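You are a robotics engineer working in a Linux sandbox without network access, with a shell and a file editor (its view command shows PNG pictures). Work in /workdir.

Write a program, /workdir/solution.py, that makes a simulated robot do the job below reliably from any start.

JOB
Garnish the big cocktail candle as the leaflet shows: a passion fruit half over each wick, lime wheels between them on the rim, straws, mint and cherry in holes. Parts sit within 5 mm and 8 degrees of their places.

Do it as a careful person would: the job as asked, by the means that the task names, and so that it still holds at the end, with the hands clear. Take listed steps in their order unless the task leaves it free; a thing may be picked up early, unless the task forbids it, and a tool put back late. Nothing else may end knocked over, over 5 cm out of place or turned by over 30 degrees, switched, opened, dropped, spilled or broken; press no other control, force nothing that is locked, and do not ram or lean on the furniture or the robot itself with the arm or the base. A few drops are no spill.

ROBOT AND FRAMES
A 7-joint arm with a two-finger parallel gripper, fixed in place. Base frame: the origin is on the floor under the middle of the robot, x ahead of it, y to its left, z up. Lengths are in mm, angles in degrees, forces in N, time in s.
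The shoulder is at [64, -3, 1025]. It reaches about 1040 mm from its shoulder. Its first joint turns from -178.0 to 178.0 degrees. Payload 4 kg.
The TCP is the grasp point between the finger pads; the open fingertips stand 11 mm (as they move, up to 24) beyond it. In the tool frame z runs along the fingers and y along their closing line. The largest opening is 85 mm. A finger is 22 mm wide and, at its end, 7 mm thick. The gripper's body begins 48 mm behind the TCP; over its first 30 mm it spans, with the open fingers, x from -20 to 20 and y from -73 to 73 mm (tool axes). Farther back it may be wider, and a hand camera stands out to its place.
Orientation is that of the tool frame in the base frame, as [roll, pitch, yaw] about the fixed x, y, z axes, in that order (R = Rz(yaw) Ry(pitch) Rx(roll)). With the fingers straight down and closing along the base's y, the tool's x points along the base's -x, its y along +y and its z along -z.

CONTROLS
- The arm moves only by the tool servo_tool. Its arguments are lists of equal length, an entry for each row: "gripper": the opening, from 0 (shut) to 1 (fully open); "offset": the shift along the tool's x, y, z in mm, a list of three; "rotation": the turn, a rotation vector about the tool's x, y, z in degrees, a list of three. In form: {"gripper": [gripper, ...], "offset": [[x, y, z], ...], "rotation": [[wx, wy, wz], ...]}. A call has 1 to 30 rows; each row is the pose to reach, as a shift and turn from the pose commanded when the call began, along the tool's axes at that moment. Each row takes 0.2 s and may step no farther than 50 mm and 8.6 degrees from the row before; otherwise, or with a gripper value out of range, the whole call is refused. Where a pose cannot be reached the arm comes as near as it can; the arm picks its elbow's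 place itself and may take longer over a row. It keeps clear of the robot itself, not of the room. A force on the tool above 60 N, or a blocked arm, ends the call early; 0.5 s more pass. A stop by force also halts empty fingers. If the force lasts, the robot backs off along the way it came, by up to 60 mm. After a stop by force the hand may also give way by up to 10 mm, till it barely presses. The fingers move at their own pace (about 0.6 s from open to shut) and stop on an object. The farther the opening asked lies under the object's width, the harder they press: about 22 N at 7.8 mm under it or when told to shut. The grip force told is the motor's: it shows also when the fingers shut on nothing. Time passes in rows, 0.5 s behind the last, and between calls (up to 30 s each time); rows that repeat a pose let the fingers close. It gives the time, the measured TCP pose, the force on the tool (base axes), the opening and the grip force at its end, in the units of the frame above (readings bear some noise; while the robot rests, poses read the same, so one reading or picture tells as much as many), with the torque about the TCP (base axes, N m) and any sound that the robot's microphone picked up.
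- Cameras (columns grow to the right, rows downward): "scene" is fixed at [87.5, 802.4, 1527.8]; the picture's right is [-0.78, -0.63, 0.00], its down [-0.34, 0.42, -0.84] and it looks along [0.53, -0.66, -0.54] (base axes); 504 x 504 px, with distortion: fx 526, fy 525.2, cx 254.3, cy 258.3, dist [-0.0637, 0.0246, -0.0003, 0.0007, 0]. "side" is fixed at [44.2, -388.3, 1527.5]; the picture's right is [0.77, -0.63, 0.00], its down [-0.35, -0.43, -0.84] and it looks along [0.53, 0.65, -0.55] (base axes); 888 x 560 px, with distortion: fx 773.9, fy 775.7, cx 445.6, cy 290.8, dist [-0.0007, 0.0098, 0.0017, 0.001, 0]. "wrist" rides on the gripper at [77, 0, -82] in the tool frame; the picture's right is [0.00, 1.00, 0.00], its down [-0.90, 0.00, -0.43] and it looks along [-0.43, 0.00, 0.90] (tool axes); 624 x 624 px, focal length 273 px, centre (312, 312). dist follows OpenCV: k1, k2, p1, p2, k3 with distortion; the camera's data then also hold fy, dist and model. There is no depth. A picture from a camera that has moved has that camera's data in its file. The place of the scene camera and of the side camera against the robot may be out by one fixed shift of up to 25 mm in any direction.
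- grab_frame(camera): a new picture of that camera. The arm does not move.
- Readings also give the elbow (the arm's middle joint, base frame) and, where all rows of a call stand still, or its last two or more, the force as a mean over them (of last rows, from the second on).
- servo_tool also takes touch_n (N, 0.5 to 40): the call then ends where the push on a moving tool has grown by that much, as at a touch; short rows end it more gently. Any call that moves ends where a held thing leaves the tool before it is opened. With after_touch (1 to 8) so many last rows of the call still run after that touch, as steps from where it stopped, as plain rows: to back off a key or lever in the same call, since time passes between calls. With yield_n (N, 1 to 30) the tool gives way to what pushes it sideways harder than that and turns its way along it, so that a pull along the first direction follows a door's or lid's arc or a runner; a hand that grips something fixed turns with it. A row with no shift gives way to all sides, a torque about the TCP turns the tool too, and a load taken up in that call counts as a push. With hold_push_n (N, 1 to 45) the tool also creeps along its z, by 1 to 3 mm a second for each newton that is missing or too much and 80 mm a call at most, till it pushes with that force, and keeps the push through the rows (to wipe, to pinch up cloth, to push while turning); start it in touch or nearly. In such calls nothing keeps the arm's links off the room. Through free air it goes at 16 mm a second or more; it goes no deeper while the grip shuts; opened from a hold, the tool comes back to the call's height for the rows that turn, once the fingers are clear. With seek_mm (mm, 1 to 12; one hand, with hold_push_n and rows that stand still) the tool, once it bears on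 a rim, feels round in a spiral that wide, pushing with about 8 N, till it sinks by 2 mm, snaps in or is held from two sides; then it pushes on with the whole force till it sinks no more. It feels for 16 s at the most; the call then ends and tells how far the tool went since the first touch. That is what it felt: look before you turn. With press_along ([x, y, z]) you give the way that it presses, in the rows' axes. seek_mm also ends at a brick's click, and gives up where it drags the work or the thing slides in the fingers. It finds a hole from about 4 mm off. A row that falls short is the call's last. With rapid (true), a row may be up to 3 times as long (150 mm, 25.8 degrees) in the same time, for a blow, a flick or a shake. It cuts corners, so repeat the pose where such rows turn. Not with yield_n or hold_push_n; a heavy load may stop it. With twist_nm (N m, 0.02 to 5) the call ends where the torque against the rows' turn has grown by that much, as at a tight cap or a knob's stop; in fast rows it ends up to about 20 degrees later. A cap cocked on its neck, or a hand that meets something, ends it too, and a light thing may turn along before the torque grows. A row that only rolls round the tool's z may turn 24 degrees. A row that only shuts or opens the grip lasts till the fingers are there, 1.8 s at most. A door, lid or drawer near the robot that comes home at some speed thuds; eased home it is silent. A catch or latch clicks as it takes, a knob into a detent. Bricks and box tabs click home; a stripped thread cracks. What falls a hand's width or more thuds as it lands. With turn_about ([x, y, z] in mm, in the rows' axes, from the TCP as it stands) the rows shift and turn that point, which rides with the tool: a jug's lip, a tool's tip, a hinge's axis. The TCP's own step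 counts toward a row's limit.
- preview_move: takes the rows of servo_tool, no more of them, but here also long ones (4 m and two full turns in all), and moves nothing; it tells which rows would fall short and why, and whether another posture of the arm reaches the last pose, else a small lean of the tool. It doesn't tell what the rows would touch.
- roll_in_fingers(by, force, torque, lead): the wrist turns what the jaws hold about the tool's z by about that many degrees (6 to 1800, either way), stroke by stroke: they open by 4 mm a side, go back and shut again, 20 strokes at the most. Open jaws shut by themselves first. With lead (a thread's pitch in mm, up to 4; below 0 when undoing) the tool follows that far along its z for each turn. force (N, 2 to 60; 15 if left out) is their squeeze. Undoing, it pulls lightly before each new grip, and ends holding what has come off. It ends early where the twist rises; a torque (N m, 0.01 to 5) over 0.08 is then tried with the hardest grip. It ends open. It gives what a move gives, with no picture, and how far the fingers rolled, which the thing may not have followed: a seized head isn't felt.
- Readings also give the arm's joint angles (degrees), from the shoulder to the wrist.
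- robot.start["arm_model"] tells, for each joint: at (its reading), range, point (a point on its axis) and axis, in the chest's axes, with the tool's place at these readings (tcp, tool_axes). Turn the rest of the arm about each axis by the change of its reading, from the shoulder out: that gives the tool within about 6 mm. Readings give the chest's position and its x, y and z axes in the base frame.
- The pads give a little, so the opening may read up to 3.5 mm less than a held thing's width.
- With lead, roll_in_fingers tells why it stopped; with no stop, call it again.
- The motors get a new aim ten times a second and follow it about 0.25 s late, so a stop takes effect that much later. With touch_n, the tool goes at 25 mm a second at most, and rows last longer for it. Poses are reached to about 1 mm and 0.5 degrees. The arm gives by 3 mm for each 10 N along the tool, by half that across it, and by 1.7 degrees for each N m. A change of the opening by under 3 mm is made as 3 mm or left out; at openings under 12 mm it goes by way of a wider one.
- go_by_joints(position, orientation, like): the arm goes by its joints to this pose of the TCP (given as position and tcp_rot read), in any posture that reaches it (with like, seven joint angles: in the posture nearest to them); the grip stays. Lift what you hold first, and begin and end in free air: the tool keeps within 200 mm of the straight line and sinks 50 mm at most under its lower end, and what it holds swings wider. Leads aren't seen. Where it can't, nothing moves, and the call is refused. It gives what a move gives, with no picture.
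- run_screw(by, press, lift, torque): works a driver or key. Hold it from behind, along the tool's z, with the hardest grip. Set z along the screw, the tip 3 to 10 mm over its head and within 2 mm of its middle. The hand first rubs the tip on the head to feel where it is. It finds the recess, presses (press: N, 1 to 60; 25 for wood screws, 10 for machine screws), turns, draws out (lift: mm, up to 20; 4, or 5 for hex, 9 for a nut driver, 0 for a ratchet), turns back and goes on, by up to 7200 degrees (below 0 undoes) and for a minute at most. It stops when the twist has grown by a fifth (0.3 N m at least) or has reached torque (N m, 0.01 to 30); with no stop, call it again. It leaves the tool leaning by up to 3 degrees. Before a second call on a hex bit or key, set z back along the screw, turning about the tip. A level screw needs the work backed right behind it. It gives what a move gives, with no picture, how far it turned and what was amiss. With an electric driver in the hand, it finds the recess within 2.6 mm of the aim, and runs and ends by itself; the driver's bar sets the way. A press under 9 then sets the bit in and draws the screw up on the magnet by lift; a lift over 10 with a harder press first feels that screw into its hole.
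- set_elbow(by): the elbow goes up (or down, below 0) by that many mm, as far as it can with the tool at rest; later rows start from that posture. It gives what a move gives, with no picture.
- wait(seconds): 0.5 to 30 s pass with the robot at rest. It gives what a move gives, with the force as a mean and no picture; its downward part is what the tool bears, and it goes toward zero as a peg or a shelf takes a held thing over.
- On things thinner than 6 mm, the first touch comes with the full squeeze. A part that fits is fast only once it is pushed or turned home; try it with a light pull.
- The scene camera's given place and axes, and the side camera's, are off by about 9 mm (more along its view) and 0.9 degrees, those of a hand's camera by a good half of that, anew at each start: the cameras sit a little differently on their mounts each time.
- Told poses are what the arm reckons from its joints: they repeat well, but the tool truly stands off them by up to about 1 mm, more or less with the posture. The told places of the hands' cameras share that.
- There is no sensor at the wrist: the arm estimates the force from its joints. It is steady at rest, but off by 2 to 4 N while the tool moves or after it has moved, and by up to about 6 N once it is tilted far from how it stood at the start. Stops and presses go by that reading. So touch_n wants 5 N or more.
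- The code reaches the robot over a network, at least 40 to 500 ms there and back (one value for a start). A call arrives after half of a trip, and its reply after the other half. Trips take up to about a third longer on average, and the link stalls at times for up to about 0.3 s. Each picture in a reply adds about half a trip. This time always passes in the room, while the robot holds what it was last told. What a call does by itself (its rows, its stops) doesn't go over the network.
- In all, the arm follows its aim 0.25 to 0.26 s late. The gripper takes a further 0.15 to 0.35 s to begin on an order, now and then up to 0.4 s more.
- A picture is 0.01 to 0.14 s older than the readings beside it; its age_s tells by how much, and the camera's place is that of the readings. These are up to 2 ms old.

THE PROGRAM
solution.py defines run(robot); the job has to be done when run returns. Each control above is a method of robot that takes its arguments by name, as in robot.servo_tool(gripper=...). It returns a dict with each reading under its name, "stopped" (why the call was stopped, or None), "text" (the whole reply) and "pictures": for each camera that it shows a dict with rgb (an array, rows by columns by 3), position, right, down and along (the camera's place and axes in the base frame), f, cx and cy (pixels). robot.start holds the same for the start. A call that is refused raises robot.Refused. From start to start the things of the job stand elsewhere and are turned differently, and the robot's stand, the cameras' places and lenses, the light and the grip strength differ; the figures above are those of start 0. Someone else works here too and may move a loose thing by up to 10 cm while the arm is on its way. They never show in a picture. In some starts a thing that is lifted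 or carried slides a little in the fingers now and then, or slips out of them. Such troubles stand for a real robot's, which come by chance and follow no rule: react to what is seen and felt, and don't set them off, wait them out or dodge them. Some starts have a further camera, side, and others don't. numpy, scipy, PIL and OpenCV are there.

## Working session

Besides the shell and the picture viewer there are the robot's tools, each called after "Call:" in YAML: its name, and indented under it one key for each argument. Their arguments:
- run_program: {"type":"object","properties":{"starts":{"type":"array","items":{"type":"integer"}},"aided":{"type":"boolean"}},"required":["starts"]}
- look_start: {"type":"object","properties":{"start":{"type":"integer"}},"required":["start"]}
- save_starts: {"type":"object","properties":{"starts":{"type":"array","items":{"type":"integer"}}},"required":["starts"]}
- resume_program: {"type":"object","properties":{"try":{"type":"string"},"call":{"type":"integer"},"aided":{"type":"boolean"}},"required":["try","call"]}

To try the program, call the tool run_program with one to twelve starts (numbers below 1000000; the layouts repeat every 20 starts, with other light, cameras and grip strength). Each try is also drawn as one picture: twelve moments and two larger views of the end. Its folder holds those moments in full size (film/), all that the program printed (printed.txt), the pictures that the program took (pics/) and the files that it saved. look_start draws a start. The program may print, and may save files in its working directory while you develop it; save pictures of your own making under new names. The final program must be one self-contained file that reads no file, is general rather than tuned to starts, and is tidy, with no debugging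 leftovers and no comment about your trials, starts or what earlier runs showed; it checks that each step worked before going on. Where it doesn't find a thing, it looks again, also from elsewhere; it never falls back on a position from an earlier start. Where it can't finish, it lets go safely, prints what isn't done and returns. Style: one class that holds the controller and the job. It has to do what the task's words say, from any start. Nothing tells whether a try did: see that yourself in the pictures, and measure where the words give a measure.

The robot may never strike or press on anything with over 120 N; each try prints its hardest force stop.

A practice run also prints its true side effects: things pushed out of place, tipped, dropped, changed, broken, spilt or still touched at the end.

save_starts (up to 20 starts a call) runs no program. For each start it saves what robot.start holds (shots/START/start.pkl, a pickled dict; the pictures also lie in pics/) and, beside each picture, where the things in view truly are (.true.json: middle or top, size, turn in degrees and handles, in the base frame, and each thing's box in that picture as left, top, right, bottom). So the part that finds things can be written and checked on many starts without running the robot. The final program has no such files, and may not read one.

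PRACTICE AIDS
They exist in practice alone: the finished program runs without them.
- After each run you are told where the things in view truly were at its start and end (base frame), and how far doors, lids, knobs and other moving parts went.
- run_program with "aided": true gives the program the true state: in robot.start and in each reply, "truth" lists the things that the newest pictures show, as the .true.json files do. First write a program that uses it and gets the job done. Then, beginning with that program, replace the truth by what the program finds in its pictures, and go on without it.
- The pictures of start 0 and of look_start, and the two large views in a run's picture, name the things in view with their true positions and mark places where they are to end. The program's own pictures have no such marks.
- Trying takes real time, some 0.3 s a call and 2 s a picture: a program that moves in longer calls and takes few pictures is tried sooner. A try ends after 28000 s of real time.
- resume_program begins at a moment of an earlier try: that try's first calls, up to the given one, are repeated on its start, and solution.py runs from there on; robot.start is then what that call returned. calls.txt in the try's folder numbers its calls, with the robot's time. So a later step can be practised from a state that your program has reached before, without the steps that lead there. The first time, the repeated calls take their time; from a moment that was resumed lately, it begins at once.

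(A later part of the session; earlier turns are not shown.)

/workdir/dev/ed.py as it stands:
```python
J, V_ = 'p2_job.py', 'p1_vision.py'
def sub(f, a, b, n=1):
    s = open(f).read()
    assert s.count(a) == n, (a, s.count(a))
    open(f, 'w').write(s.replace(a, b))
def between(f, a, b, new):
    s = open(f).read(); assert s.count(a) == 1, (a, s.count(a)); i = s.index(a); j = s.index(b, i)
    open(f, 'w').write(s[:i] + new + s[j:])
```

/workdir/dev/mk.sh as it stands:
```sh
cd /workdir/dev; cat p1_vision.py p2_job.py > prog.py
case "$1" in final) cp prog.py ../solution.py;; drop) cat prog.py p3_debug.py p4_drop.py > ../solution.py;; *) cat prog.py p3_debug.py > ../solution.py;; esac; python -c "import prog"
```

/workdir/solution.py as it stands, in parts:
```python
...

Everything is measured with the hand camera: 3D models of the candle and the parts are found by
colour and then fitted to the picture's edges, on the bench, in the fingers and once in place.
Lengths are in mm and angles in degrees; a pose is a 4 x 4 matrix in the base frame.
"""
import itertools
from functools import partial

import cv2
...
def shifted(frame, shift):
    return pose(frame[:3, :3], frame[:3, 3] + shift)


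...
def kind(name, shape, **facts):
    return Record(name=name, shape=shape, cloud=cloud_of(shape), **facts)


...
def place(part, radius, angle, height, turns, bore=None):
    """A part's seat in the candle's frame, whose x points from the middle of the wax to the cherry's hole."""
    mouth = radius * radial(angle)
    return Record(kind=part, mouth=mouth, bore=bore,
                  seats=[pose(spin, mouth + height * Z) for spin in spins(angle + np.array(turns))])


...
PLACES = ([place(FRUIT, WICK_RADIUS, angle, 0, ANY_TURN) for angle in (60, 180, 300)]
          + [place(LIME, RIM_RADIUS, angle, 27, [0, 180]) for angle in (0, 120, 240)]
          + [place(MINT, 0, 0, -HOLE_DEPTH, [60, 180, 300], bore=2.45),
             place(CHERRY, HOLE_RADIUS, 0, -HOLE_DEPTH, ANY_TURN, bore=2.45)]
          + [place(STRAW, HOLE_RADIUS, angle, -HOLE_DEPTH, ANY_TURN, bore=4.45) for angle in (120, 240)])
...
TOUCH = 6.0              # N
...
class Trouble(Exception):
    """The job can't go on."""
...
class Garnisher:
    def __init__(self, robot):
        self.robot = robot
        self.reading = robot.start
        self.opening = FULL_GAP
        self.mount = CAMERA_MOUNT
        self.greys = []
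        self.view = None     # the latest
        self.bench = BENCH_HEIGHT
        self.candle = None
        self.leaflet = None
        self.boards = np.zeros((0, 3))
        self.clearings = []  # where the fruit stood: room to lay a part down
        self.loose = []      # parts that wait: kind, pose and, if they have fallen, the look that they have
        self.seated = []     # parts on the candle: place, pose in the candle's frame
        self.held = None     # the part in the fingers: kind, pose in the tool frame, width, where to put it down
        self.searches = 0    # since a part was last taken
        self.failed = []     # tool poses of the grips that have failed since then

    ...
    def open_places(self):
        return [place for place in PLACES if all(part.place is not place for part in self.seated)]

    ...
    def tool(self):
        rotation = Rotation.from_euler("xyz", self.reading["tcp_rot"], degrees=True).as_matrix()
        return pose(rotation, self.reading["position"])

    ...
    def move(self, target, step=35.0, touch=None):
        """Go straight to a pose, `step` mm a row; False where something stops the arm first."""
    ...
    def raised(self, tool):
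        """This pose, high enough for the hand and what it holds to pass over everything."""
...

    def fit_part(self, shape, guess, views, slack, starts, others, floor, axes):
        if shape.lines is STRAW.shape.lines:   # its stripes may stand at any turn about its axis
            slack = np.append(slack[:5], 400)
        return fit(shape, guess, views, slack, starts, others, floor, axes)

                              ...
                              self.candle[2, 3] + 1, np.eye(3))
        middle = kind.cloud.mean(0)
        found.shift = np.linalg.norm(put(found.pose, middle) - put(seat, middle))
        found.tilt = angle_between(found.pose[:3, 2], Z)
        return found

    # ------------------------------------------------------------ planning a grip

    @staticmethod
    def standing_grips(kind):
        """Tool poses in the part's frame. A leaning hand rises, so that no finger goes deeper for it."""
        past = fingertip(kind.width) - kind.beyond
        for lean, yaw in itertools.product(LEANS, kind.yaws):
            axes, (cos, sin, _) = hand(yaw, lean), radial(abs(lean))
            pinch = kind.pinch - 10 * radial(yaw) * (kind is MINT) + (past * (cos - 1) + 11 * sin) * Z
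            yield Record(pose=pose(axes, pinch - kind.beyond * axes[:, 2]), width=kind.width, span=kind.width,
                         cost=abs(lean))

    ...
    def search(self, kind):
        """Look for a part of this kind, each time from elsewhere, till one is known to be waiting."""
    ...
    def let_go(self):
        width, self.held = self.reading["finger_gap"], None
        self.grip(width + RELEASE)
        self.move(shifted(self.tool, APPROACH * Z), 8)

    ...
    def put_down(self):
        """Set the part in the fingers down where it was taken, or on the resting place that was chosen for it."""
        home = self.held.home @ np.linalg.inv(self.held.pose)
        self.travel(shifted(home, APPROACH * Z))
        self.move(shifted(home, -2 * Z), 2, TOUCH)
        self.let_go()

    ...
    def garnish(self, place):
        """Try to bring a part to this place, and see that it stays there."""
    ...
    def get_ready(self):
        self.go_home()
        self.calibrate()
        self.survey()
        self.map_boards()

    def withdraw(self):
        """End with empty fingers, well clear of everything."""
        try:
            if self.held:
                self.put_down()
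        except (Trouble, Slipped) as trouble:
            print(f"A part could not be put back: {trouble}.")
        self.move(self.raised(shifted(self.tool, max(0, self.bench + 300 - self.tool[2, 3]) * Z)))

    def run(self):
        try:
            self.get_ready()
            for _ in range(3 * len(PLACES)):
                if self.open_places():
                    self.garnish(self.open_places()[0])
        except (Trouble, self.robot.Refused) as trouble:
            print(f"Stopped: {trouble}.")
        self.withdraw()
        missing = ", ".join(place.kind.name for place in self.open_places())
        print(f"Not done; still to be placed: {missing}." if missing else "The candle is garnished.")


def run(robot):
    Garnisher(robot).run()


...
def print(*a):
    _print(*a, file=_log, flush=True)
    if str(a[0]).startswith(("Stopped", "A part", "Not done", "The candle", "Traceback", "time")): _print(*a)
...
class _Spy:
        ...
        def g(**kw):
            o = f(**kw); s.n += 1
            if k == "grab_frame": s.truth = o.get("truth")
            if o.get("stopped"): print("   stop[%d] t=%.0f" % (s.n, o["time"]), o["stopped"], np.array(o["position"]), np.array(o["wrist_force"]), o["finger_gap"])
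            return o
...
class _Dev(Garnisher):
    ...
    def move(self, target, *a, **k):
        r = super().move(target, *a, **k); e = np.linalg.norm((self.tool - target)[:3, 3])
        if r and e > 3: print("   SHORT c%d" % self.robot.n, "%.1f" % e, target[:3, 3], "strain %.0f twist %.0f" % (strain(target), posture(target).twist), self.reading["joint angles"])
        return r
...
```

View /workdir/start0/pics/000_side.png

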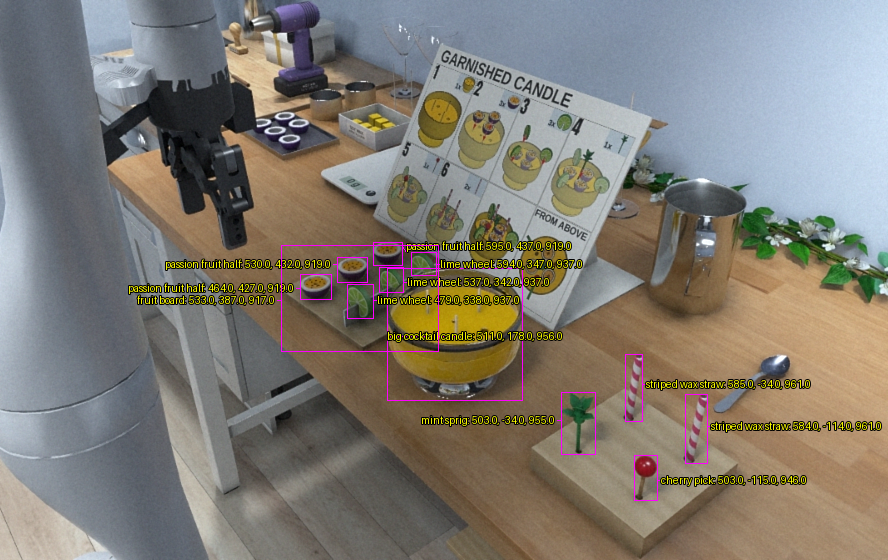

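Call:
run_program:
  starts: [57,58,59,60,61,62,63,64,65,66,67,68]
  aided: true

```text
start 57: the program ran to its end; ended at 667 s after 427 calls; force stops 0; side effects: none; picture: runs/020_start57/film.png
truly, at the start (base frame, mm): big cocktail candle middle [497.0, 72.0, 956.0], turned -104.0 degrees; passion fruit half middle [398.0, 377.0, 919.0], turned -26.0 degrees; passion fruit half middle [480.0, 375.0, 919.0], turned -90.0 degrees; passion fruit half middle [546.0, 375.0, 919.0], turned -90.0 degrees; lime wheel middle [422.0, 285.0, 937.0], turned -90.0 degrees; lime wheel middle [480.0, 285.0, 937.0], turned -90.0 degrees; lime wheel middle [538.0, 285.0, 937.0], turned -90.0 degrees; striped wax straw middle [520.0, -93.0, 961.0], turned -88.0 degrees; striped wax straw middle [522.0, -173.0, 961.0], turned -88.0 degrees; cherry pick middle [441.0, -176.0, 946.0], turned -88.0 degrees; mint sprig middle [438.0, -96.0, 955.0], turned -89.0 degrees; fruit board middle [480.0, 330.0, 917.0], turned -90.0 degrees; garnish leaflet middle [710.0, 315.0, 1033.0], turned -90.0 degrees; pick board middle [481.0, -134.0, 915.0], turned -88.0 degrees
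truly, at the end (base frame, mm): big cocktail candle middle [498.0, 72.0, 956.0], turned -104.0 degrees; passion fruit half middle [473.0, 47.0, 989.0], turned 0.0 degrees; passion fruit half middle [533.0, 63.0, 989.0], turned -144.0 degrees; passion fruit half middle [487.0, 106.0, 989.0], turned 167.0 degrees; lime wheel middle [521.0, -2.0, 1005.0], turned 108.0 degrees; lime wheel middle [551.0, 129.0, 1005.0], turned 47.0 degrees; lime wheel middle [422.0, 90.0, 1005.0], turned -14.0 degrees; striped wax straw middle [525.0, 101.0, 1005.0], turned 86.0 degrees; striped wax straw middle [509.0, 33.0, 1005.0], turned 70.0 degrees; cherry pick middle [458.0, 82.0, 990.0], turned -13.0 degrees; mint sprig middle [500.0, 71.0, 998.0], turned -14.0 degrees; pick board middle [481.0, -134.0, 915.0], turned -88.0 degrees; garnish leaflet middle [710.0, 315.0, 1033.0], turned -90.0 degrees; fruit board middle [480.0, 330.0, 917.0], turned -90.0 degrees; steel pouring jug middle [809.0, 34.0, 978.0], turned 38.0 degrees; waxy teaspoon middle [721.0, -125.0, 907.0], turned -1.0 degrees
truly, parts that move: kitchen scale tare button slides from 0 (shut) to 2 (open) mm: -0 at the start, -0 to -0 on the way, -0 at the end
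The candle is garnished.
time 667.2 calls 427 pictures 93

start 58: the program ran to its end; ended at 692 s after 428 calls; force stops 0; side effects: none; picture: runs/020_start58/film.png
truly, at the start (base frame, mm): big cocktail candle middle [475.0, -31.0, 956.0], turned -95.0 degrees; passion fruit half middle [414.0, 275.0, 919.0], turned -90.0 degrees; passion fruit half middle [480.0, 275.0, 919.0], turned -90.0 degrees; passion fruit half middle [546.0, 275.0, 919.0], turned -90.0 degrees; lime wheel middle [422.0, 185.0, 937.0], turned -90.0 degrees; lime wheel middle [480.0, 185.0, 937.0], turned -90.0 degrees; lime wheel middle [538.0, 185.0, 937.0], turned -90.0 degrees; striped wax straw middle [534.0, -182.0, 961.0], turned -88.0 degrees; striped wax straw middle [536.0, -262.0, 961.0], turned -88.0 degrees; cherry pick middle [455.0, -266.0, 946.0], turned -88.0 degrees; mint sprig middle [452.0, -185.0, 955.0], turned -88.0 degrees; fruit board middle [480.0, 230.0, 917.0], turned -90.0 degrees; garnish leaflet middle [710.0, 215.0, 1033.0], turned -90.0 degrees; pick board middle [495.0, -223.0, 915.0], turned -88.0 degrees
truly, at the end (base frame, mm): big cocktail candle middle [475.0, -31.0, 956.0], turned -95.0 degrees; passion fruit half middle [454.0, -61.0, 989.0], turned -56.0 degrees; passion fruit half middle [510.0, -34.0, 989.0], turned 136.0 degrees; passion fruit half middle [460.0, 2.0, 989.0], turned 176.0 degrees; lime wheel middle [520.0, 32.0, 1005.0], turned 53.0 degrees; lime wheel middle [398.0, -23.0, 1005.0], turned -6.0 degrees; lime wheel middle [506.0, -101.0, 1005.0], turned -67.0 degrees; striped wax straw middle [492.0, -67.0, 1005.0], turned 19.0 degrees; striped wax straw middle [498.0, 2.0, 1005.0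], turned 92.0 degrees; cherry pick middle [435.0, -26.0, 990.0], turned -94.0 degrees; mint sprig middle [473.0, -29.0, 998.0], turned 115.0 degrees; pick board middle [495.0, -223.0, 915.0], turned -88.0 degrees; fruit board middle [480.0, 230.0, 917.0], turned -90.0 degrees; garnish leaflet middle [710.0, 215.0, 1033.0], turned -90.0 degrees; steel pouring jug middle [809.0, -66.0, 978.0], turned 38.0 degrees; waxy teaspoon middle [721.0, -225.0, 907.0], turned -1.0 degrees
truly, parts that move: kitchen scale tare button slides from 0 (shut) to 2 (open) mm: -0 at the start, -0 to -0 on the way, -0 at the end
The candle is garnished.
time 691.7 calls 428 pictures 92

start 59: the program ran to its end; ended at 616 s after 423 calls; force stops 0; side effects: none; picture: runs/020_start59/film.png
truly, at the start (base frame, mm): big cocktail candle middle [584.0, -50.0, 956.0], turned 168.0 degrees; passion fruit half middle [520.0, 245.0, 919.0], turned -94.0 degrees; passion fruit half middle [586.0, 240.0, 919.0], turned -94.0 degrees; passion fruit half middle [651.0, 235.0, 919.0], turned -94.0 degrees; lime wheel middle [521.0, 155.0, 937.0], turned -94.0 degrees; lime wheel middle [579.0, 151.0, 937.0], turned -94.0 degrees; lime wheel middle [637.0, 146.0, 937.0], turned -94.0 degrees; striped wax straw middle [602.0, -225.0, 961.0], turned -89.0 degrees; striped wax straw middle [604.0, -305.0, 961.0], turned -89.0 degrees; cherry pick middle [522.0, -307.0, 946.0], turned -89.0 degrees; mint sprig middle [520.0, -227.0, 955.0], turned -89.0 degrees; fruit board middle [582.0, 195.0, 917.0], turned -94.0 degrees; pick board middle [563.0, -265.0, 915.0], turned -89.0 degrees
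truly, at the end (base frame, mm): big cocktail candle middle [584.0, -50.0, 956.0], turned 168.0 degrees; passion fruit half middle [618.0, -39.0, 989.0], turned 175.0 degrees; passion fruit half middle [577.0, -85.0, 989.0], turned -39.0 degrees; passion fruit half middle [557.0, -26.0, 989.0], turned -147.0 degrees; lime wheel middle [511.0, -74.0, 1005.0], turned 18.0 degrees; lime wheel middle [600.0, 26.0, 1005.0], turned 78.0 degrees; lime wheel middle [641.0, -101.0, 1005.0], turned -41.0 degrees; striped wax straw middle [614.0, -77.0, 1005.0], turned 36.0 degrees; striped wax straw middle [545.0, -62.0, 1005.0], turned 22.0 degrees; cherry pick middle [592.0, -11.0, 990.0], turned -101.0 degrees; mint sprig middle [583.0, -47.0, 998.0], turned 138.0 degrees; pick board middle [563.0, -265.0, 915.0], turned -89.0 degrees; garnish leaflet middle [810.0, 165.0, 1033.0], turned -90.0 degrees; fruit board middle [582.0, 195.0, 917.0], turned -94.0 degrees; steel pouring jug middle [909.0, -116.0, 978.0], turned 38.0 degrees; waxy teaspoon middle [821.0, -275.0, 907.0], turned -1.0 degrees
truly, parts that move: kitchen scale tare button slides from 0 (shut) to 2 (open) mm: -0 at the start, -0 to -0 on the way, -0 at the end
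The candle is garnished.
time 616.0 calls 423 pictures 92

start 60: the program ran to its end; ended at 608 s after 446 calls; force stops 0; side effects: none; picture: runs/020_start60/film.png
truly, at the start (base frame, mm): big cocktail candle middle [511.0, 178.0, 956.0], turned -96.0 degrees; passion fruit half middle [464.0, 427.0, 919.0], turned -85.0 degrees; passion fruit half middle [530.0, 432.0, 919.0], turned -85.0 degrees; passion fruit half middle [595.0, 437.0, 919.0], turned -85.0 degrees; lime wheel middle [479.0, 338.0, 937.0], turned -85.0 degrees; lime wheel middle [537.0, 342.0, 937.0], turned -85.0 degrees; lime wheel middle [594.0, 347.0, 937.0], turned -85.0 degrees; striped wax straw middle [585.0, -34.0, 961.0], turned -90.0 degrees; striped wax straw middle [584.0, -114.0, 961.0], turned -90.0 degrees; cherry pick middle [503.0, -115.0, 946.0], turned -90.0 degrees; mint sprig middle [503.0, -34.0, 955.0], turned -91.0 degrees; fruit board middle [533.0, 387.0, 917.0], turned -85.0 degrees; pick board middle [545.0, -74.0, 915.0], turned -90.0 degrees
truly, at the end (base frame, mm): big cocktail candle middle [511.0, 178.0, 956.0], turned -96.0 degrees; passion fruit half middle [496.0, 211.0, 989.0], turned 47.0 degrees; passion fruit half middle [489.0, 149.0, 989.0], turned -32.0 degrees; passion fruit half middle [546.0, 174.0, 989.0], turned -100.0 degrees; lime wheel middle [557.0, 240.0, 1005.0], turned -125.0 degrees; lime wheel middle [542.0, 107.0, 1005.0], turned -67.0 degrees; lime wheel middle [434.0, 186.0, 1005.0], turned -6.0 degrees; striped wax straw middle [535.0, 210.0, 1005.0], turned -77.0 degrees; striped wax straw middle [527.0, 141.0, 1005.0], turned 70.0 degrees; cherry pick middle [471.0, 181.0, 990.0],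 turned -6.0 degrees; mint sprig middle [511.0, 175.0, 998.0], turned -125.0 degrees; fruit board middle [533.0, 387.0, 917.0], turned -85.0 degrees; garnish leaflet middle [760.0, 365.0, 1033.0], turned -90.0 degrees; pick board middle [545.0, -74.0, 915.0], turned -90.0 degrees; steel pouring jug middle [859.0, 84.0, 978.0], turned 38.0 degrees
truly, parts that move: kitchen scale tare button slides from 0 (shut) to 2 (open) mm: -0 at the start, -0 to -0 on the way, -0 at the end
The candle is garnished.
time 607.5 calls 446 pictures 96

start 61: the program ran to its end; ended at 767 s after 428 calls; force stops 0; side effects: none; picture: runs/020_start61/film.png
truly, at the start (base frame, mm): big cocktail candle middle [622.0, -46.0, 956.0], turned -91.0 degrees; passion fruit half middle [554.0, 288.0, 919.0], turned -51.0 degrees; passion fruit half middle [632.0, 277.0, 919.0], turned -87.0 degrees; passion fruit half middle [702.0, 299.0, 919.0], turned 23.0 degrees; lime wheel middle [579.0, 184.0, 937.0], turned -87.0 degrees; lime wheel middle [636.0, 187.0, 937.0], turned -87.0 degrees; lime wheel middle [694.0, 190.0, 937.0], turned -87.0 degrees; striped wax straw middle [666.0, -206.0, 961.0], turned -100.0 degrees; striped wax straw middle [652.0, -285.0, 961.0], turned -100.0 degrees; cherry pick middle [572.0, -272.0, 946.0], turned -100.0 degrees; mint sprig middle [585.0, -193.0, 955.0], turned -100.0 degrees; pick board middle [620.0, -239.0, 915.0], turned -100.0 degrees; fruit board middle [634.0, 232.0, 917.0], turned -87.0 degrees
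truly, at the end (base frame, mm): big cocktail candle middle [622.0, -46.0, 956.0], turned -91.0 degrees; passion fruit half middle [605.0, -15.0, 989.0], turned -119.0 degrees; passion fruit half middle [659.0, -46.0, 989.0], turned -179.0 degrees; passion fruit half middle [604.0, -78.0, 989.0], turned 61.0 degrees; lime wheel middle [664.0, 21.0, 1005.0], turned 58.0 degrees; lime wheel middle [545.0, -45.0, 1005.0], turned -2.0 degrees; lime wheel middle [661.0, -114.0, 1005.0], turned 121.0 degrees; striped wax straw middle [642.0, -81.0, 1005.0], turned -130.0 degrees; striped wax straw middle [643.0, -12.0, 1005.0], turned -176.0 degrees; cherry pick middle [583.0, -47.0, 990.0], turned 9.0 degrees; mint sprig middle [625.0, -45.0, 998.0], turned 0.0 degrees; pick board middle [620.0, -238.0, 915.0], turned -100.0 degrees; fruit board middle [634.0, 232.0, 917.0], turned -87.0 degrees; garnish leaflet middle [860.0, 215.0, 1033.0], turned -90.0 degrees; steel pouring jug middle [959.0, -66.0, 978.0], turned 38.0 degrees; waxy teaspoon middle [871.0, -225.0, 907.0], turned -1.0 degrees
truly, parts that move: kitchen scale tare button slides from 0 (shut) to 2 (open) mm: -0 at the start, -0 to -0 on the way, -0 at the end
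The candle is garnished.
time 766.8 calls 428 pictures 93

start 62: the program ran to its end; ended at 647 s after 434 calls; force stops 0; side effects: none; picture: runs/020_start62/film.png
truly, at the start (base frame, mm): big cocktail candle middle [481.0, 107.0, 956.0], turned -54.0 degrees; passion fruit half middle [414.0, 375.0, 919.0], turned -90.0 degrees; passion fruit half middle [480.0, 375.0, 919.0], turned -90.0 degrees; passion fruit half middle [546.0, 375.0, 919.0], turned -90.0 degrees; lime wheel middle [422.0, 285.0, 937.0], turned -90.0 degrees; lime wheel middle [480.0, 285.0, 937.0], turned -90.0 degrees; lime wheel middle [538.0, 285.0, 937.0], turned -90.0 degrees; striped wax straw middle [524.0, -93.0, 961.0], turned -98.0 degrees; striped wax straw middle [513.0, -173.0, 961.0], turned -98.0 degrees; cherry pick middle [432.0, -163.0, 946.0], turned -98.0 degrees; mint sprig middle [443.0, -84.0, 955.0], turned -98.0 degrees; fruit board middle [480.0, 330.0, 917.0], turned -90.0 degrees; pick board middle [479.0, -128.0, 915.0], turned -98.0 degrees; garnish leaflet middle [710.0, 315.0, 1033.0], turned -90.0 degrees
truly, at the end (base frame, mm): big cocktail candle middle [481.0, 107.0, 956.0], turned -54.0 degrees; passion fruit half middle [510.0, 128.0, 989.0], turned -174.0 degrees; passion fruit half middle [485.0, 71.0, 989.0], turned -4.0 degrees; passion fruit half middle [447.0, 122.0, 989.0], turned -163.0 degrees; lime wheel middle [472.0, 183.0, 1005.0], turned 98.0 degrees; lime wheel middle [418.0, 62.0, 1005.0], turned 36.0 degrees; lime wheel middle [552.0, 76.0, 1005.0], turned -24.0 degrees; striped wax straw middle [476.0, 147.0, 1005.0], turned -73.0 degrees; striped wax straw middle [518.0, 91.0, 1005.0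], turned -140.0 degrees; cherry pick middle [450.0, 83.0, 990.0], turned -22.0 degrees; mint sprig middle [481.0, 105.0, 998.0], turned -84.0 degrees; fruit board middle [480.0, 330.0, 917.0], turned -90.0 degrees; garnish leaflet middle [710.0, 315.0, 1033.0], turned -90.0 degrees; pick board middle [479.0, -128.0, 915.0], turned -98.0 degrees
truly, parts that move: kitchen scale tare button slides from 0 (shut) to 2 (open) mm: -0 at the start, -0 to -0 on the way, -0 at the end
The candle is garnished.
time 646.6 calls 434 pictures 96

start 63: the program ran to its end; ended at 707 s after 443 calls; force stops 0; side effects: none; picture: runs/020_start63/film.png
truly, at the start (base frame, mm): big cocktail candle middle [469.0, 41.0, 956.0], turned -99.0 degrees; passion fruit half middle [414.0, 325.0, 919.0], turned -90.0 degrees; passion fruit half middle [480.0, 325.0, 919.0], turned -90.0 degrees; passion fruit half middle [546.0, 325.0, 919.0], turned -90.0 degrees; lime wheel middle [422.0, 235.0, 937.0], turned -90.0 degrees; lime wheel middle [480.0, 235.0, 937.0], turned -90.0 degrees; lime wheel middle [538.0, 235.0, 937.0], turned -90.0 degrees; striped wax straw middle [528.0, -146.0, 961.0], turned -93.0 degrees; striped wax straw middle [525.0, -225.0, 961.0], turned -93.0 degrees; cherry pick middle [443.0, -223.0, 946.0], turned -93.0 degrees; mint sprig middle [447.0, -143.0, 955.0], turned -93.0 degrees; pick board middle [487.0, -183.0, 915.0], turned -93.0 degrees; fruit board middle [480.0, 280.0, 917.0], turned -90.0 degrees
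truly, at the end (base frame, mm): big cocktail candle middle [469.0, 41.0, 956.0], turned -99.0 degrees; passion fruit half middle [446.0, 13.0, 989.0], turned -54.0 degrees; passion fruit half middle [504.0, 36.0, 989.0], turned -156.0 degrees; passion fruit half middle [456.0, 74.0, 989.0], turned -149.0 degrees; lime wheel middle [517.0, 101.0, 1005.0], turned 51.0 degrees; lime wheel middle [392.0, 53.0, 1005.0], turned -9.0 degrees; lime wheel middle [496.0, -32.0, 1005.0], turned -67.0 degrees; striped wax straw middle [494.0, 72.0, 1005.0], turned -80.0 degrees; striped wax straw middle [483.0, 3.0, 1005.0], turned -143.0 degrees; cherry pick middle [429.0, 46.0, 990.0], turned -12.0 degrees; mint sprig middle [472.0, 42.0, 998.0], turned -9.0 degrees; pick board middle [487.0, -184.0, 915.0], turned -93.0 degrees; fruit board middle [480.0, 280.0, 917.0], turned -90.0 degrees; garnish leaflet middle [710.0, 265.0, 1033.0], turned -90.0 degrees; steel pouring jug middle [809.0, -16.0, 978.0], turned 38.0 degrees
truly, parts that move: kitchen scale tare button slides from 0 (shut) to 2 (open) mm: -0 at the start, -0 to -0 on the way, -0 at the end
The candle is garnished.
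time 706.5 calls 443 pictures 96

start 64: the program ran to its end; ended at 723 s after 415 calls; force stops 0; side effects: none; picture: runs/020_start64/film.png
truly, at the start (base frame, mm): big cocktail candle middle [411.0, -52.0, 956.0], turned -98.0 degrees; passion fruit half middle [378.0, 249.0, 919.0], turned -96.0 degrees; passion fruit half middle [444.0, 241.0, 919.0], turned -96.0 degrees; passion fruit half middle [509.0, 234.0, 919.0], turned -96.0 degrees; lime wheel middle [376.0, 158.0, 937.0], turned -96.0 degrees; lime wheel middle [434.0, 152.0, 937.0], turned -96.0 degrees; lime wheel middle [491.0, 145.0, 937.0], turned -96.0 degrees; striped wax straw middle [482.0, -242.0, 961.0], turned -88.0 degrees; striped wax straw middle [485.0, -322.0, 961.0], turned -88.0 degrees; cherry pick middle [404.0, -326.0, 946.0], turned -88.0 degrees; mint sprig middle [401.0, -246.0, 955.0], turned -88.0 degrees; fruit board middle [439.0, 197.0, 917.0], turned -96.0 degrees; garnish leaflet middle [660.0, 165.0, 1033.0], turned -90.0 degrees; kitchen scale tare button middle [594.0, 425.0, 919.0], slid to -0.0 (shut 0.0, open 2.0)
truly, at the end (base frame, mm): big cocktail candle middle [411.0, -52.0, 956.0], turned -98.0 degrees; passion fruit half middle [447.0, -57.0, 989.0], turned 155.0 degrees; passion fruit half middle [389.0, -81.0, 989.0], turned -43.0 degrees; passion fruit half middle [397.0, -18.0, 989.0], turned 165.0 degrees; lime wheel middle [459.0, 9.0, 1005.0], turned 52.0 degrees; lime wheel middle [441.0, -123.0, 1005.0], turned 112.0 degrees; lime wheel middle [334.0, -40.0, 1005.0], turned -9.0 degrees; striped wax straw middle [436.0, -20.0, 1005.0], turned -82.0 degrees; striped wax straw middle [427.0, -89.0,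 1005.0], turned 35.0 degrees; cherry pick middle [373.0, -46.0, 990.0], turned 25.0 degrees; mint sprig middle [414.0, -51.0, 998.0], turned -8.0 degrees; pick board middle [444.0, -284.0, 915.0], turned -88.0 degrees; fruit board middle [439.0, 197.0, 917.0], turned -96.0 degrees; garnish leaflet middle [660.0, 165.0, 1033.0], turned -90.0 degrees; steel pouring jug middle [759.0, -116.0, 978.0], turned 38.0 degrees
truly, parts that move: kitchen scale tare button slides from 0 (shut) to 2 (open) mm: -0 at the start, -0 to -0 on the way, -0 at the end
The candle is garnished.
time 722.4 calls 415 pictures 92

start 65: the program ran to its end; ended at 624 s after 448 calls; force stops 0; side effects: none; picture: runs/020_start65/film.png
truly, at the start (base frame, mm): big cocktail candle middle [646.0, 28.0, 956.0], turned -91.0 degrees; passion fruit half middle [562.0, 340.0, 919.0], turned 8.0 degrees; passion fruit half middle [632.0, 329.0, 919.0], turned -90.0 degrees; passion fruit half middle [698.0, 329.0, 919.0], turned -90.0 degrees; lime wheel middle [574.0, 238.0, 937.0], turned -90.0 degrees; lime wheel middle [632.0, 239.0, 937.0], turned -90.0 degrees; lime wheel middle [690.0, 239.0, 937.0], turned -90.0 degrees; striped wax straw middle [668.0, -153.0, 961.0], turned -100.0 degrees; striped wax straw middle [654.0, -232.0, 961.0], turned -100.0 degrees; cherry pick middle [574.0, -219.0, 946.0], turned -100.0 degrees; mint sprig middle [588.0, -140.0, 955.0], turned -100.0 degrees; pick board middle [622.0, -185.0, 915.0], turned -100.0 degrees
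truly, at the end (base frame, mm): big cocktail candle middle [646.0, 28.0, 956.0], turned -91.0 degrees; passion fruit half middle [628.0, -4.0, 989.0], turned 49.0 degrees; passion fruit half middle [683.0, 27.0, 989.0], turned -141.0 degrees; passion fruit half middle [629.0, 58.0, 989.0], turned 177.0 degrees; lime wheel middle [684.0, -40.0, 1005.0], turned -60.0 degrees; lime wheel middle [686.0, 95.0, 1005.0], turned 59.0 degrees; lime wheel middle [569.0, 30.0, 1005.0], turned -1.0 degrees; striped wax straw middle [666.0, -7.0, 1005.0], turned -96.0 degrees; striped wax straw middle [667.0, 62.0, 1005.0], turned -41.0 degrees; cherry pick middle [607.0, 29.0, 990.0], turned -21.0 degrees; mint sprig middle [645.0, 27.0, 998.0], turned -120.0 degrees; pick board middle [622.0, -185.0, 915.0], turned -100.0 degrees; garnish leaflet middle [860.0, 265.0, 1033.0], turned -90.0 degrees; fruit board middle [632.0, 284.0, 917.0], turned -90.0 degrees; steel pouring jug middle [959.0, -16.0, 978.0], turned 38.0 degrees; waxy teaspoon middle [871.0, -175.0, 907.0], turned -1.0 degrees
truly, parts that move: kitchen scale tare button slides from 0 (shut) to 2 (open) mm: -0 at the start, -0 to -0 on the way, -0 at the end
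The candle is garnished.
time 624.0 calls 448 pictures 97

start 66: the program ran to its end; ended at 607 s after 447 calls; force stops 0; side effects: none; picture: runs/020_start66/film.png
truly, at the start (base frame, mm): big cocktail candle middle [437.0, 8.0, 956.0], turned -83.0 degrees; passion fruit half middle [364.0, 275.0, 919.0], turned -90.0 degrees; passion fruit half middle [430.0, 275.0, 919.0], turned -90.0 degrees; passion fruit half middle [496.0, 275.0, 919.0], turned -90.0 degrees; lime wheel middle [372.0, 185.0, 937.0], turned -90.0 degrees; lime wheel middle [430.0, 185.0, 937.0], turned -90.0 degrees; lime wheel middle [488.0, 185.0, 937.0], turned -90.0 degrees; striped wax straw middle [494.0, -172.0, 961.0], turned -92.0 degrees; striped wax straw middle [491.0, -252.0, 961.0], turned -92.0 degrees; cherry pick middle [410.0, -251.0, 946.0], turned -92.0 degrees; mint sprig middle [412.0, -170.0, 955.0], turned -92.0 degrees; fruit board middle [430.0, 230.0, 917.0], turned -90.0 degrees; garnish leaflet middle [660.0, 215.0, 1033.0], turned -90.0 degrees; kitchen scale tare button middle [594.0, 475.0, 919.0], slid to -0.0 (shut 0.0, open 2.0)
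truly, at the end (base frame, mm): big cocktail candle middle [437.0, 8.0, 956.0], turned -83.0 degrees; passion fruit half middle [423.0, -25.0, 989.0], turned -33.0 degrees; passion fruit half middle [473.0, 13.0, 989.0], turned -13.0 degrees; passion fruit half middle [415.0, 36.0, 989.0], turned -173.0 degrees; lime wheel middle [467.0, 79.0, 1005.0], turned 66.0 degrees; lime wheel middle [360.0, -2.0, 1005.0], turned 8.0 degrees; lime wheel middle [484.0, -54.0, 1005.0], turned -52.0 degrees; striped wax straw middle [452.0, 45.0, 1005.0], turned 98.0 degrees; striped wax straw middle [462.0, -24.0, 1005.0], turned 5.0 degrees; cherry pick middle [398.0, 2.0, 990.0], turned 25.0 degrees; mint sprig middle [439.0, 9.0, 998.0], turned 7.0 degrees; fruit board middle [430.0, 230.0, 917.0], turned -90.0 degrees; garnish leaflet middle [660.0, 215.0, 1033.0], turned -90.0 degrees; pick board middle [452.0, -210.0, 915.0], turned -92.0 degrees; steel pouring jug middle [759.0, -66.0, 978.0], turned 38.0 degrees
truly, parts that move: kitchen scale tare button slides from 0 (shut) to 2 (open) mm: -0 at the start, -0 to -0 on the way, -0 at the end
The candle is garnished.
time 606.6 calls 447 pictures 99

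start 67: the program ran to its end; ended at 561 s after 416 calls; force stops 0; side effects: none; picture: runs/020_start67/film.png
truly, at the start (base frame, mm): big cocktail candle middle [586.0, 34.0, 956.0], turned -80.0 degrees; passion fruit half middle [513.0, 317.0, 919.0], turned -92.0 degrees; passion fruit half middle [579.0, 315.0, 919.0], turned -92.0 degrees; passion fruit half middle [664.0, 324.0, 919.0], turned 161.0 degrees; lime wheel middle [518.0, 226.0, 937.0], turned -92.0 degrees; lime wheel middle [576.0, 225.0, 937.0], turned -92.0 degrees; lime wheel middle [634.0, 223.0, 937.0], turned -92.0 degrees; striped wax straw middle [641.0, -127.0, 961.0], turned -94.0 degrees; striped wax straw middle [635.0, -207.0, 961.0], turned -94.0 degrees; cherry pick middle [553.0, -202.0, 946.0], turned -94.0 degrees; mint sprig middle [559.0, -122.0, 955.0], turned -94.0 degrees; fruit board middle [578.0, 270.0, 917.0], turned -92.0 degrees
truly, at the end (base frame, mm): big cocktail candle middle [586.0, 34.0, 956.0], turned -80.0 degrees; passion fruit half middle [574.0, -1.0, 989.0], turned -21.0 degrees; passion fruit half middle [621.0, 40.0, 989.0], turned 179.0 degrees; passion fruit half middle [562.0, 61.0, 989.0], turned 73.0 degrees; lime wheel middle [510.0, 20.0, 1005.0], turned 10.0 degrees; lime wheel middle [635.0, -26.0, 1005.0], turned -51.0 degrees; lime wheel middle [613.0, 106.0, 1005.0], turned 69.0 degrees; striped wax straw middle [599.0, 71.0, 1005.0], turned -146.0 degrees; striped wax straw middle [612.0, 3.0, 1005.0], turned -95.0 degrees; cherry pick middle [547.0, 27.0, 990.0], turned 6.0 degrees; mint sprig middle [588.0, 36.0, 998.0], turned 10.0 degrees; pick board middle [597.0, -164.0, 915.0], turned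 -94.0 degrees; fruit board middle [578.0, 270.0, 917.0], turned -92.0 degrees; garnish leaflet middle [810.0, 265.0, 1033.0], turned -90.0 degrees; steel pouring jug middle [909.0, -16.0, 978.0], turned 38.0 degrees; waxy teaspoon middle [821.0, -175.0, 907.0], turned -1.0 degrees
truly, parts that move: kitchen scale tare button slides from 0 (shut) to 2 (open) mm: -0 at the start, -0 to -0 on the way, -0 at the end
The candle is garnished.
time 561.3 calls 416 pictures 91

start 68: the program ran to its end; ended at 607 s after 429 calls; force stops 0; side effects: none; picture: runs/020_start68/film.png
truly, at the start (base frame, mm): big cocktail candle middle [500.0, -51.0, 956.0], turned -90.0 degrees; passion fruit half middle [399.0, 234.0, 919.0], turned -146.0 degrees; passion fruit half middle [481.0, 225.0, 919.0], turned -90.0 degrees; passion fruit half middle [559.0, 219.0, 919.0], turned -59.0 degrees; lime wheel middle [424.0, 135.0, 937.0], turned -90.0 degrees; lime wheel middle [482.0, 135.0, 937.0], turned -90.0 degrees; lime wheel middle [540.0, 135.0, 937.0], turned -90.0 degrees; striped wax straw middle [520.0, -251.0, 961.0], turned -96.0 degrees; striped wax straw middle [512.0, -331.0, 961.0], turned -96.0 degrees; cherry pick middle [430.0, -324.0, 946.0], turned -96.0 degrees; mint sprig middle [438.0, -244.0, 955.0], turned -96.0 degrees; fruit board middle [482.0, 180.0, 917.0], turned -90.0 degrees; garnish leaflet middle [710.0, 165.0, 1033.0], turned -90.0 degrees; pick board middle [476.0, -287.0, 915.0], turned -96.0 degrees
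truly, at the end (base frame, mm): big cocktail candle middle [500.0, -51.0, 956.0], turned -90.0 degrees; passion fruit half middle [482.0, -82.0, 989.0], turned -107.0 degrees; passion fruit half middle [536.0, -50.0, 989.0], turned -180.0 degrees; passion fruit half middle [482.0, -19.0, 989.0], turned -140.0 degrees; lime wheel middle [539.0, 16.0, 1005.0], turned 58.0 degrees; lime wheel middle [538.0, -118.0, 1005.0], turned -61.0 degrees; lime wheel middle [422.0, -51.0, 1005.0], turned -1.0 degrees; striped wax straw middle [520.0, -86.0, 1005.0], turned 1.0 degrees; striped wax straw middle [520.0, -16.0, 1005.0], turned -69.0 degrees; cherry pick middle [461.0, -51.0, 990.0], turned 14.0 degrees; mint sprig middle [503.0, -49.0, 998.0], turned 0.0 degrees; garnish leaflet middle [710.0, 165.0, 1033.0], turned -90.0 degrees; pick board middle [476.0, -287.0, 915.0], turned -96.0 degrees; fruit board middle [482.0, 180.0, 917.0], turned -90.0 degrees; steel pouring jug middle [809.0, -116.0, 978.0], turned 38.0 degrees; waxy teaspoon middle [721.0, -275.0, 907.0], turned -1.0 degrees
truly, parts that move: kitchen scale tare button slides from 0 (shut) to 2 (open) mm: -0 at the start, -0 to -0 on the way, -0 at the end
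The candle is garnished.
time 606.8 calls 429 pictures 93
```

```bash
cd /workdir/dev; python an.py 020 | cut -c1-200
```

```text
== 020_start57 time 667.2 calls 427 pictures 93
  take True 0.56 7.9 [-12.5, 22.6, -1.7, 78.6, 0.8, 78.9, 80.6] -0 79 81
   SHORT c415 3.0 [ 525.8  102.5 1053.5] strain -57 twist -127 [30.7, 24.6, 29.3, 75.5, -11.6, 83.2, -116.2]
== 020_start58 time 691.7 calls 428 pictures 92
  held v53 0.95 err [ 0.5  0.7 -1.3] tilt 0.5/1 moved [1.1 0.6 7.6] [ 0.8 -0.  -1.7] z 81.5 yaw 54 lean 8 gap 7.1
  held v69 0.86 err [-0.7  0.2 -0.5] tilt 7.9/8 moved [ 0.1 -0.3 -0.8] [ 7.7  1.1 -0.5] z 85.0 yaw 190 lean 0 gap 20.0
== 020_start59 time 616.0 calls 423 pictures 92
  held v61 0.85 err [ 3.  -0.1 -0.5] tilt 4.5/5 moved [ 0.7  1.  -2. ] [ 4.6  0.2 -3.8] z 66.2 yaw 139 lean 0 gap 34.0
  held v72 0.45 err [-0.3 -0.2 -0.1] tilt 0.1/0 moved [0. 0. 0.] [0. 0. 0.] z -27.9 yaw 93 lean 1 gap 20.4
== 020_start60 time 607.5 calls 446 pictures 96
  held v30 0.87 err [-0.5  0.1  1.4] tilt 0.7/0 moved [ 0.  -0.3 -4.3] [ 0.4 -0.5 -1.3] z 59.7 yaw 119 lean 0 gap 40.4
  track v73 True [-2.   1.3]
== 020_start61 time 766.8 calls 428 pictures 93
  held v54 0.94 err [ 0.9 -0.2 -0.2] tilt 0.3/0 moved [ 1.5 -0.   4.6] [-0.6  0.1 -0.9] z 82.9 yaw 59 lean 8 gap 6.7
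   SHORT c295 3.6 [ 627.1  -53.8 1042.6] strain -57 twist -56 [6.0, 38.0, 25.7, 54.4, -15.0, 90.1, -46.3]
   SHORT c298 3.8 [ 627.7  -54.3 1080.1] strain -36 twist -56 [5.2, 37.8, 25.6, 48.9, -15.0, 95.5, -46.9]
   SHORT c400 8.8 [ 644.2   -9.5 1163.6] strain 71 twist -103 [4.8, 44.6, 11.4, 16.6, -0.4, 117.7, -103.1]
== 020_start62 time 646.6 calls 434 pictures 96
   SHORT c94 3.0 [ 510.9  128.4 1040.4] strain -55 twist 21 [-5.1, 27.1, -33.6, 77.5, 14.2, 80.8, 8.7]
  sits v92 False pa 0.78 1.1 8.8 err [-1.   0.6 -1.3] tilt 0.0/0
spot v96 4s passion fruit half ('0.79', 'err [-0.5  0.  -1.3] tilt 1.2/0', array([484.7,  71. , 996.2]))
== 020_start63 time 706.5 calls 443 pictures 96
  held v73 0.78 err [-0.9 -0.1 -0.3] tilt 7.6/8 moved [ 0.5 -0.4 -1.1] [ 7.2 -2.  -0.1] z 85.3 yaw 156 lean 0 gap 20.0
== 020_start64 time 722.4 calls 415 pictures 92
== 020_start65 time 624.0 calls 448 pictures 97
   SHORT c298 3.5 [ 650.8   20.5 1041.9] strain -34 twist -62 [6.4, 41.7, 11.5, 45.6, -7.3, 93.7, -58.4]
   SHORT c301 3.7 [ 651.1   20.9 1079.5] strain -15 twist -62 [5.6, 42.8, 11.6, 37.8, -7.9, 100.7, -59.1]
== 020_start66 time 606.6 calls 447 pictures 99
  take False 0.14 55.2 [4.2, 34.4, -53.3, 88.1, 28.5, 72.0, 73.2] -0 66 98
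survey v26 2.8s pa 0.91 [391 238] | pa 0.89 [495 275] | li 0.91 [430 186] | li 0.83 [488 186] | li 0.79 [372 186] | mi 0.59 [ 414 -167] | ch 0.64 [ 409 -252] | st 0.73 [ 491 -251] | st 0.69 [ 494 -172
   SHORT c314 3.0 [ 442.5    0.9 1079.6] strain -56 twist -55 [10.9, 9.6, 12.7, 90.4, -1.5, 80.0, -52.1]
== 020_start67 time 561.3 calls 416 pictures 91
   SHORT c364 3.2 [ 610.8    3.7 1053.3] strain -63 twist -5 [1.9, 33.6, 2.9, 58.1, -1.3, 87.7, -3.4]
   SHORT c367 3.4 [ 610.9    3.5 1090.5] strain -48 twist -5 [1.9, 33.7, 3.0, 52.3, -1.3, 93.6, -3.4]
== 020_start68 time 606.8 calls 429 pictures 93
```

```bash
cd /workdir/dev; python - <<'EOF'
from ed import *
between(J, '''    def withdraw(self):''', '''    def run(self):''', '''    def let_go_safely(self):
        """Put the part in the fingers back or, if the way is barred, lower it onto whatever is under it."""
        try:
            self.put_down()
        except Trouble:
            self.move(shifted(self.tool, (self.bench - self.tool[2, 3]) * Z), 4, TOUCH)
            self.let_go()

    def withdraw(self):
        """End with empty fingers, well clear of everything."""
        if self.held:
            with suppress(Slipped):
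                self.let_go_safely()
        self.move(self.raised(shifted(self.tool, max(0, self.bench + 300 - self.tool[2, 3]) * Z)))

''')
sub(V_, 'import itertools\n', 'import itertools\nfrom contextlib import suppress\n')
sub(V_, '''Everything is measured with the hand camera: 3D models of the candle and the parts are found by
colour and then fitted to the picture's edges, on the bench, in the fingers and once in place.
''', '''Everything is measured with the hand camera: 3D models of the candle and the parts are found by
colour and then fitted to the picture's edges, on the bench, in the fingers and once in place.
The functions hold the geometry and the picture work; `Garnisher` holds the controller and the job.
''')
EOF
sh mk.sh final; python - <<'EOF'
import ast,re,collections
s=open('/workdir/solution.py').read(); t=ast.parse(s)
names=collections.Counter(re.findall(r'[A-Za-z_][A-Za-z_0-9]*',s))
for n in ast.walk(t):
    if isinstance(n,(ast.FunctionDef,ast.ClassDef)) and names[n.name]<2: print('unused def',n.name)
    if isinstance(n,ast.Name) and isinstance(n.ctx,ast.Store) and names[n.id]<2: print('unused name',n.id)
    if isinstance(n,ast.keyword) and n.arg and names[n.arg]<2: print('kw once',n.arg)
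    if isinstance(n,ast.FunctionDef):
        body=ast.unparse(n)
        for a in n.args.args:
            if len(re.findall(r'\b%s\b'%a.arg,body))<2: print('unused arg',n.name,a.arg)
        st={x.id for x in ast.walk(n) if isinstance(x,ast.Name) and isinstance(x.ctx,ast.Store)}; ld={x.id for x in ast.walk(n) if isinstance(x,ast.Name) and isinstance(x.ctx,ast.Load)}
        for v in st-ld-{'_'}: print('unused local',n.name,v)
print(len(s.splitlines()), max(map(len,s.splitlines())))
print([l for l in s.splitlines() if re.search(r'print\(|open\(|truth|trial|debug|TODO',l)])
EOF
```

```text
unused arg fit_part self
kw once returnPoints
kw once orientation
kw once keepdims
kw once mode
1461 119
['            print(f"Stopped: {trouble}.")', '        print(f"Not done; still to be placed: {missing}." if missing else "The candle is garnished.")']
```

```bash
cd /workdir/dev; python - <<'EOF'
from ed import *
between(J, '''    def run(self):''', '''

def run(robot):''', '''    def run(self):
        try:
            self.get_ready()
            for _ in range(3 * len(PLACES)):
                if self.open_places():
                    self.garnish(self.open_places()[0])
            if self.open_places():
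                raise Trouble("too many attempts have failed")
            print("The candle is garnished.")
        except (Trouble, self.robot.Refused) as trouble:
            missing = ", ".join(place.kind.name for place in self.open_places()) or "the last check"
            print(f"Stopped: {trouble}. Not done: {missing}.")
        self.withdraw()
''')
sub(J, '''    def fit_part(self, shape,''', '''    @staticmethod
    def fit_part(shape,''')
sub(J, '''self.loose = []      # parts that wait: kind, pose and, if they have fallen, the look that they have''',
       '''self.loose = []      # parts that wait: kind, pose, whether astray and, if fallen, the look that they have''')
EOF
sh mk.sh final; tail -50 ../solution.py; cat > chk.py <<'EOF'
"""usage: paste 'start: candle x y yaw | x y z yaw ...' lines"""
import sys,re,numpy as np
def rad(a): return np.array([np.cos(np.radians(a)),np.sin(np.radians(a))])
for line in sys.stdin:
    if not line.strip(): continue
    s,rest=line.split(':'); g=[np.array(x.split(),float) for x in rest.split('|')]
    c,yaw=g[0][:2],g[0][2]-90
    out=[]
    for name,pts,r,angs,z in (('fruit',g[1].reshape(-1,3),36,(60,180,300),989),('lime',g[2].reshape(-1,4),77.5,(0,120,240),1005),('straw',g[3].reshape(-1,3),40,(120,240),1005),('cherry',g[4].reshape(-1,3),40,(0,),990),('mint',g[5].reshape(-1,4),0,(0,),998)):
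        e=[];t=[]
        for a in angs:
            goal=np.append(c+r*rad(yaw+a),z); d=np.linalg.norm(pts[:,:3]-goal,axis=1); e.append(d.min())
            if name=='lime': t.append(abs((pts[d.argmin(),3]-yaw-a+90)%180-90))
            if name=='mint': t.append(abs((pts[0,3]-yaw-60+60)%120-60))
        out.append('%s %.1f'%(name,max(e))+(' /%.0f°'%max(t) if t else ''))
    print(s,'  '.join(out))
EOF
```

```text
            self.seated.append(Record(place=place, pose=place.seats[0], last_seen=self.tool[:3, 3]))
            self.grip(self.opening)
            self.move(shifted(self.tool, APPROACH * Z), 8)
            self.inspect()
            return
        self.opening = FULL_GAP
        self.travel(self.raised(self.tool))
        if not self.sits(self.seated[-1], [self.look()]) or not self.open_places():
            self.inspect()

    # ------------------------------------------------------------ the whole job

    def get_ready(self):
        self.go_home()
        self.calibrate()
        self.survey()
        self.map_boards()

    def let_go_safely(self):
        """Put the part in the fingers back or, if the way is barred, lower it onto whatever is under it."""
        try:
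            self.put_down()
        except Trouble:
            self.move(shifted(self.tool, (self.bench - self.tool[2, 3]) * Z), 4, TOUCH)
            self.let_go()

    def withdraw(self):
        """End with empty fingers, well clear of everything."""
        if self.held:
            with suppress(Slipped):
                self.let_go_safely()
        self.move(self.raised(shifted(self.tool, max(0, self.bench + 300 - self.tool[2, 3]) * Z)))

    def run(self):
        try:
            self.get_ready()
            for _ in range(3 * len(PLACES)):
                if self.open_places():
                    self.garnish(self.open_places()[0])
            if self.open_places():
                raise Trouble("too many attempts have failed")
            print("The candle is garnished.")
        except (Trouble, self.robot.Refused) as trouble:
            missing = ", ".join(place.kind.name for place in self.open_places()) or "the last check"
            print(f"Stopped: {trouble}. Not done: {missing}.")
        self.withdraw()


def run(robot):
    Garnisher(robot).run()
```

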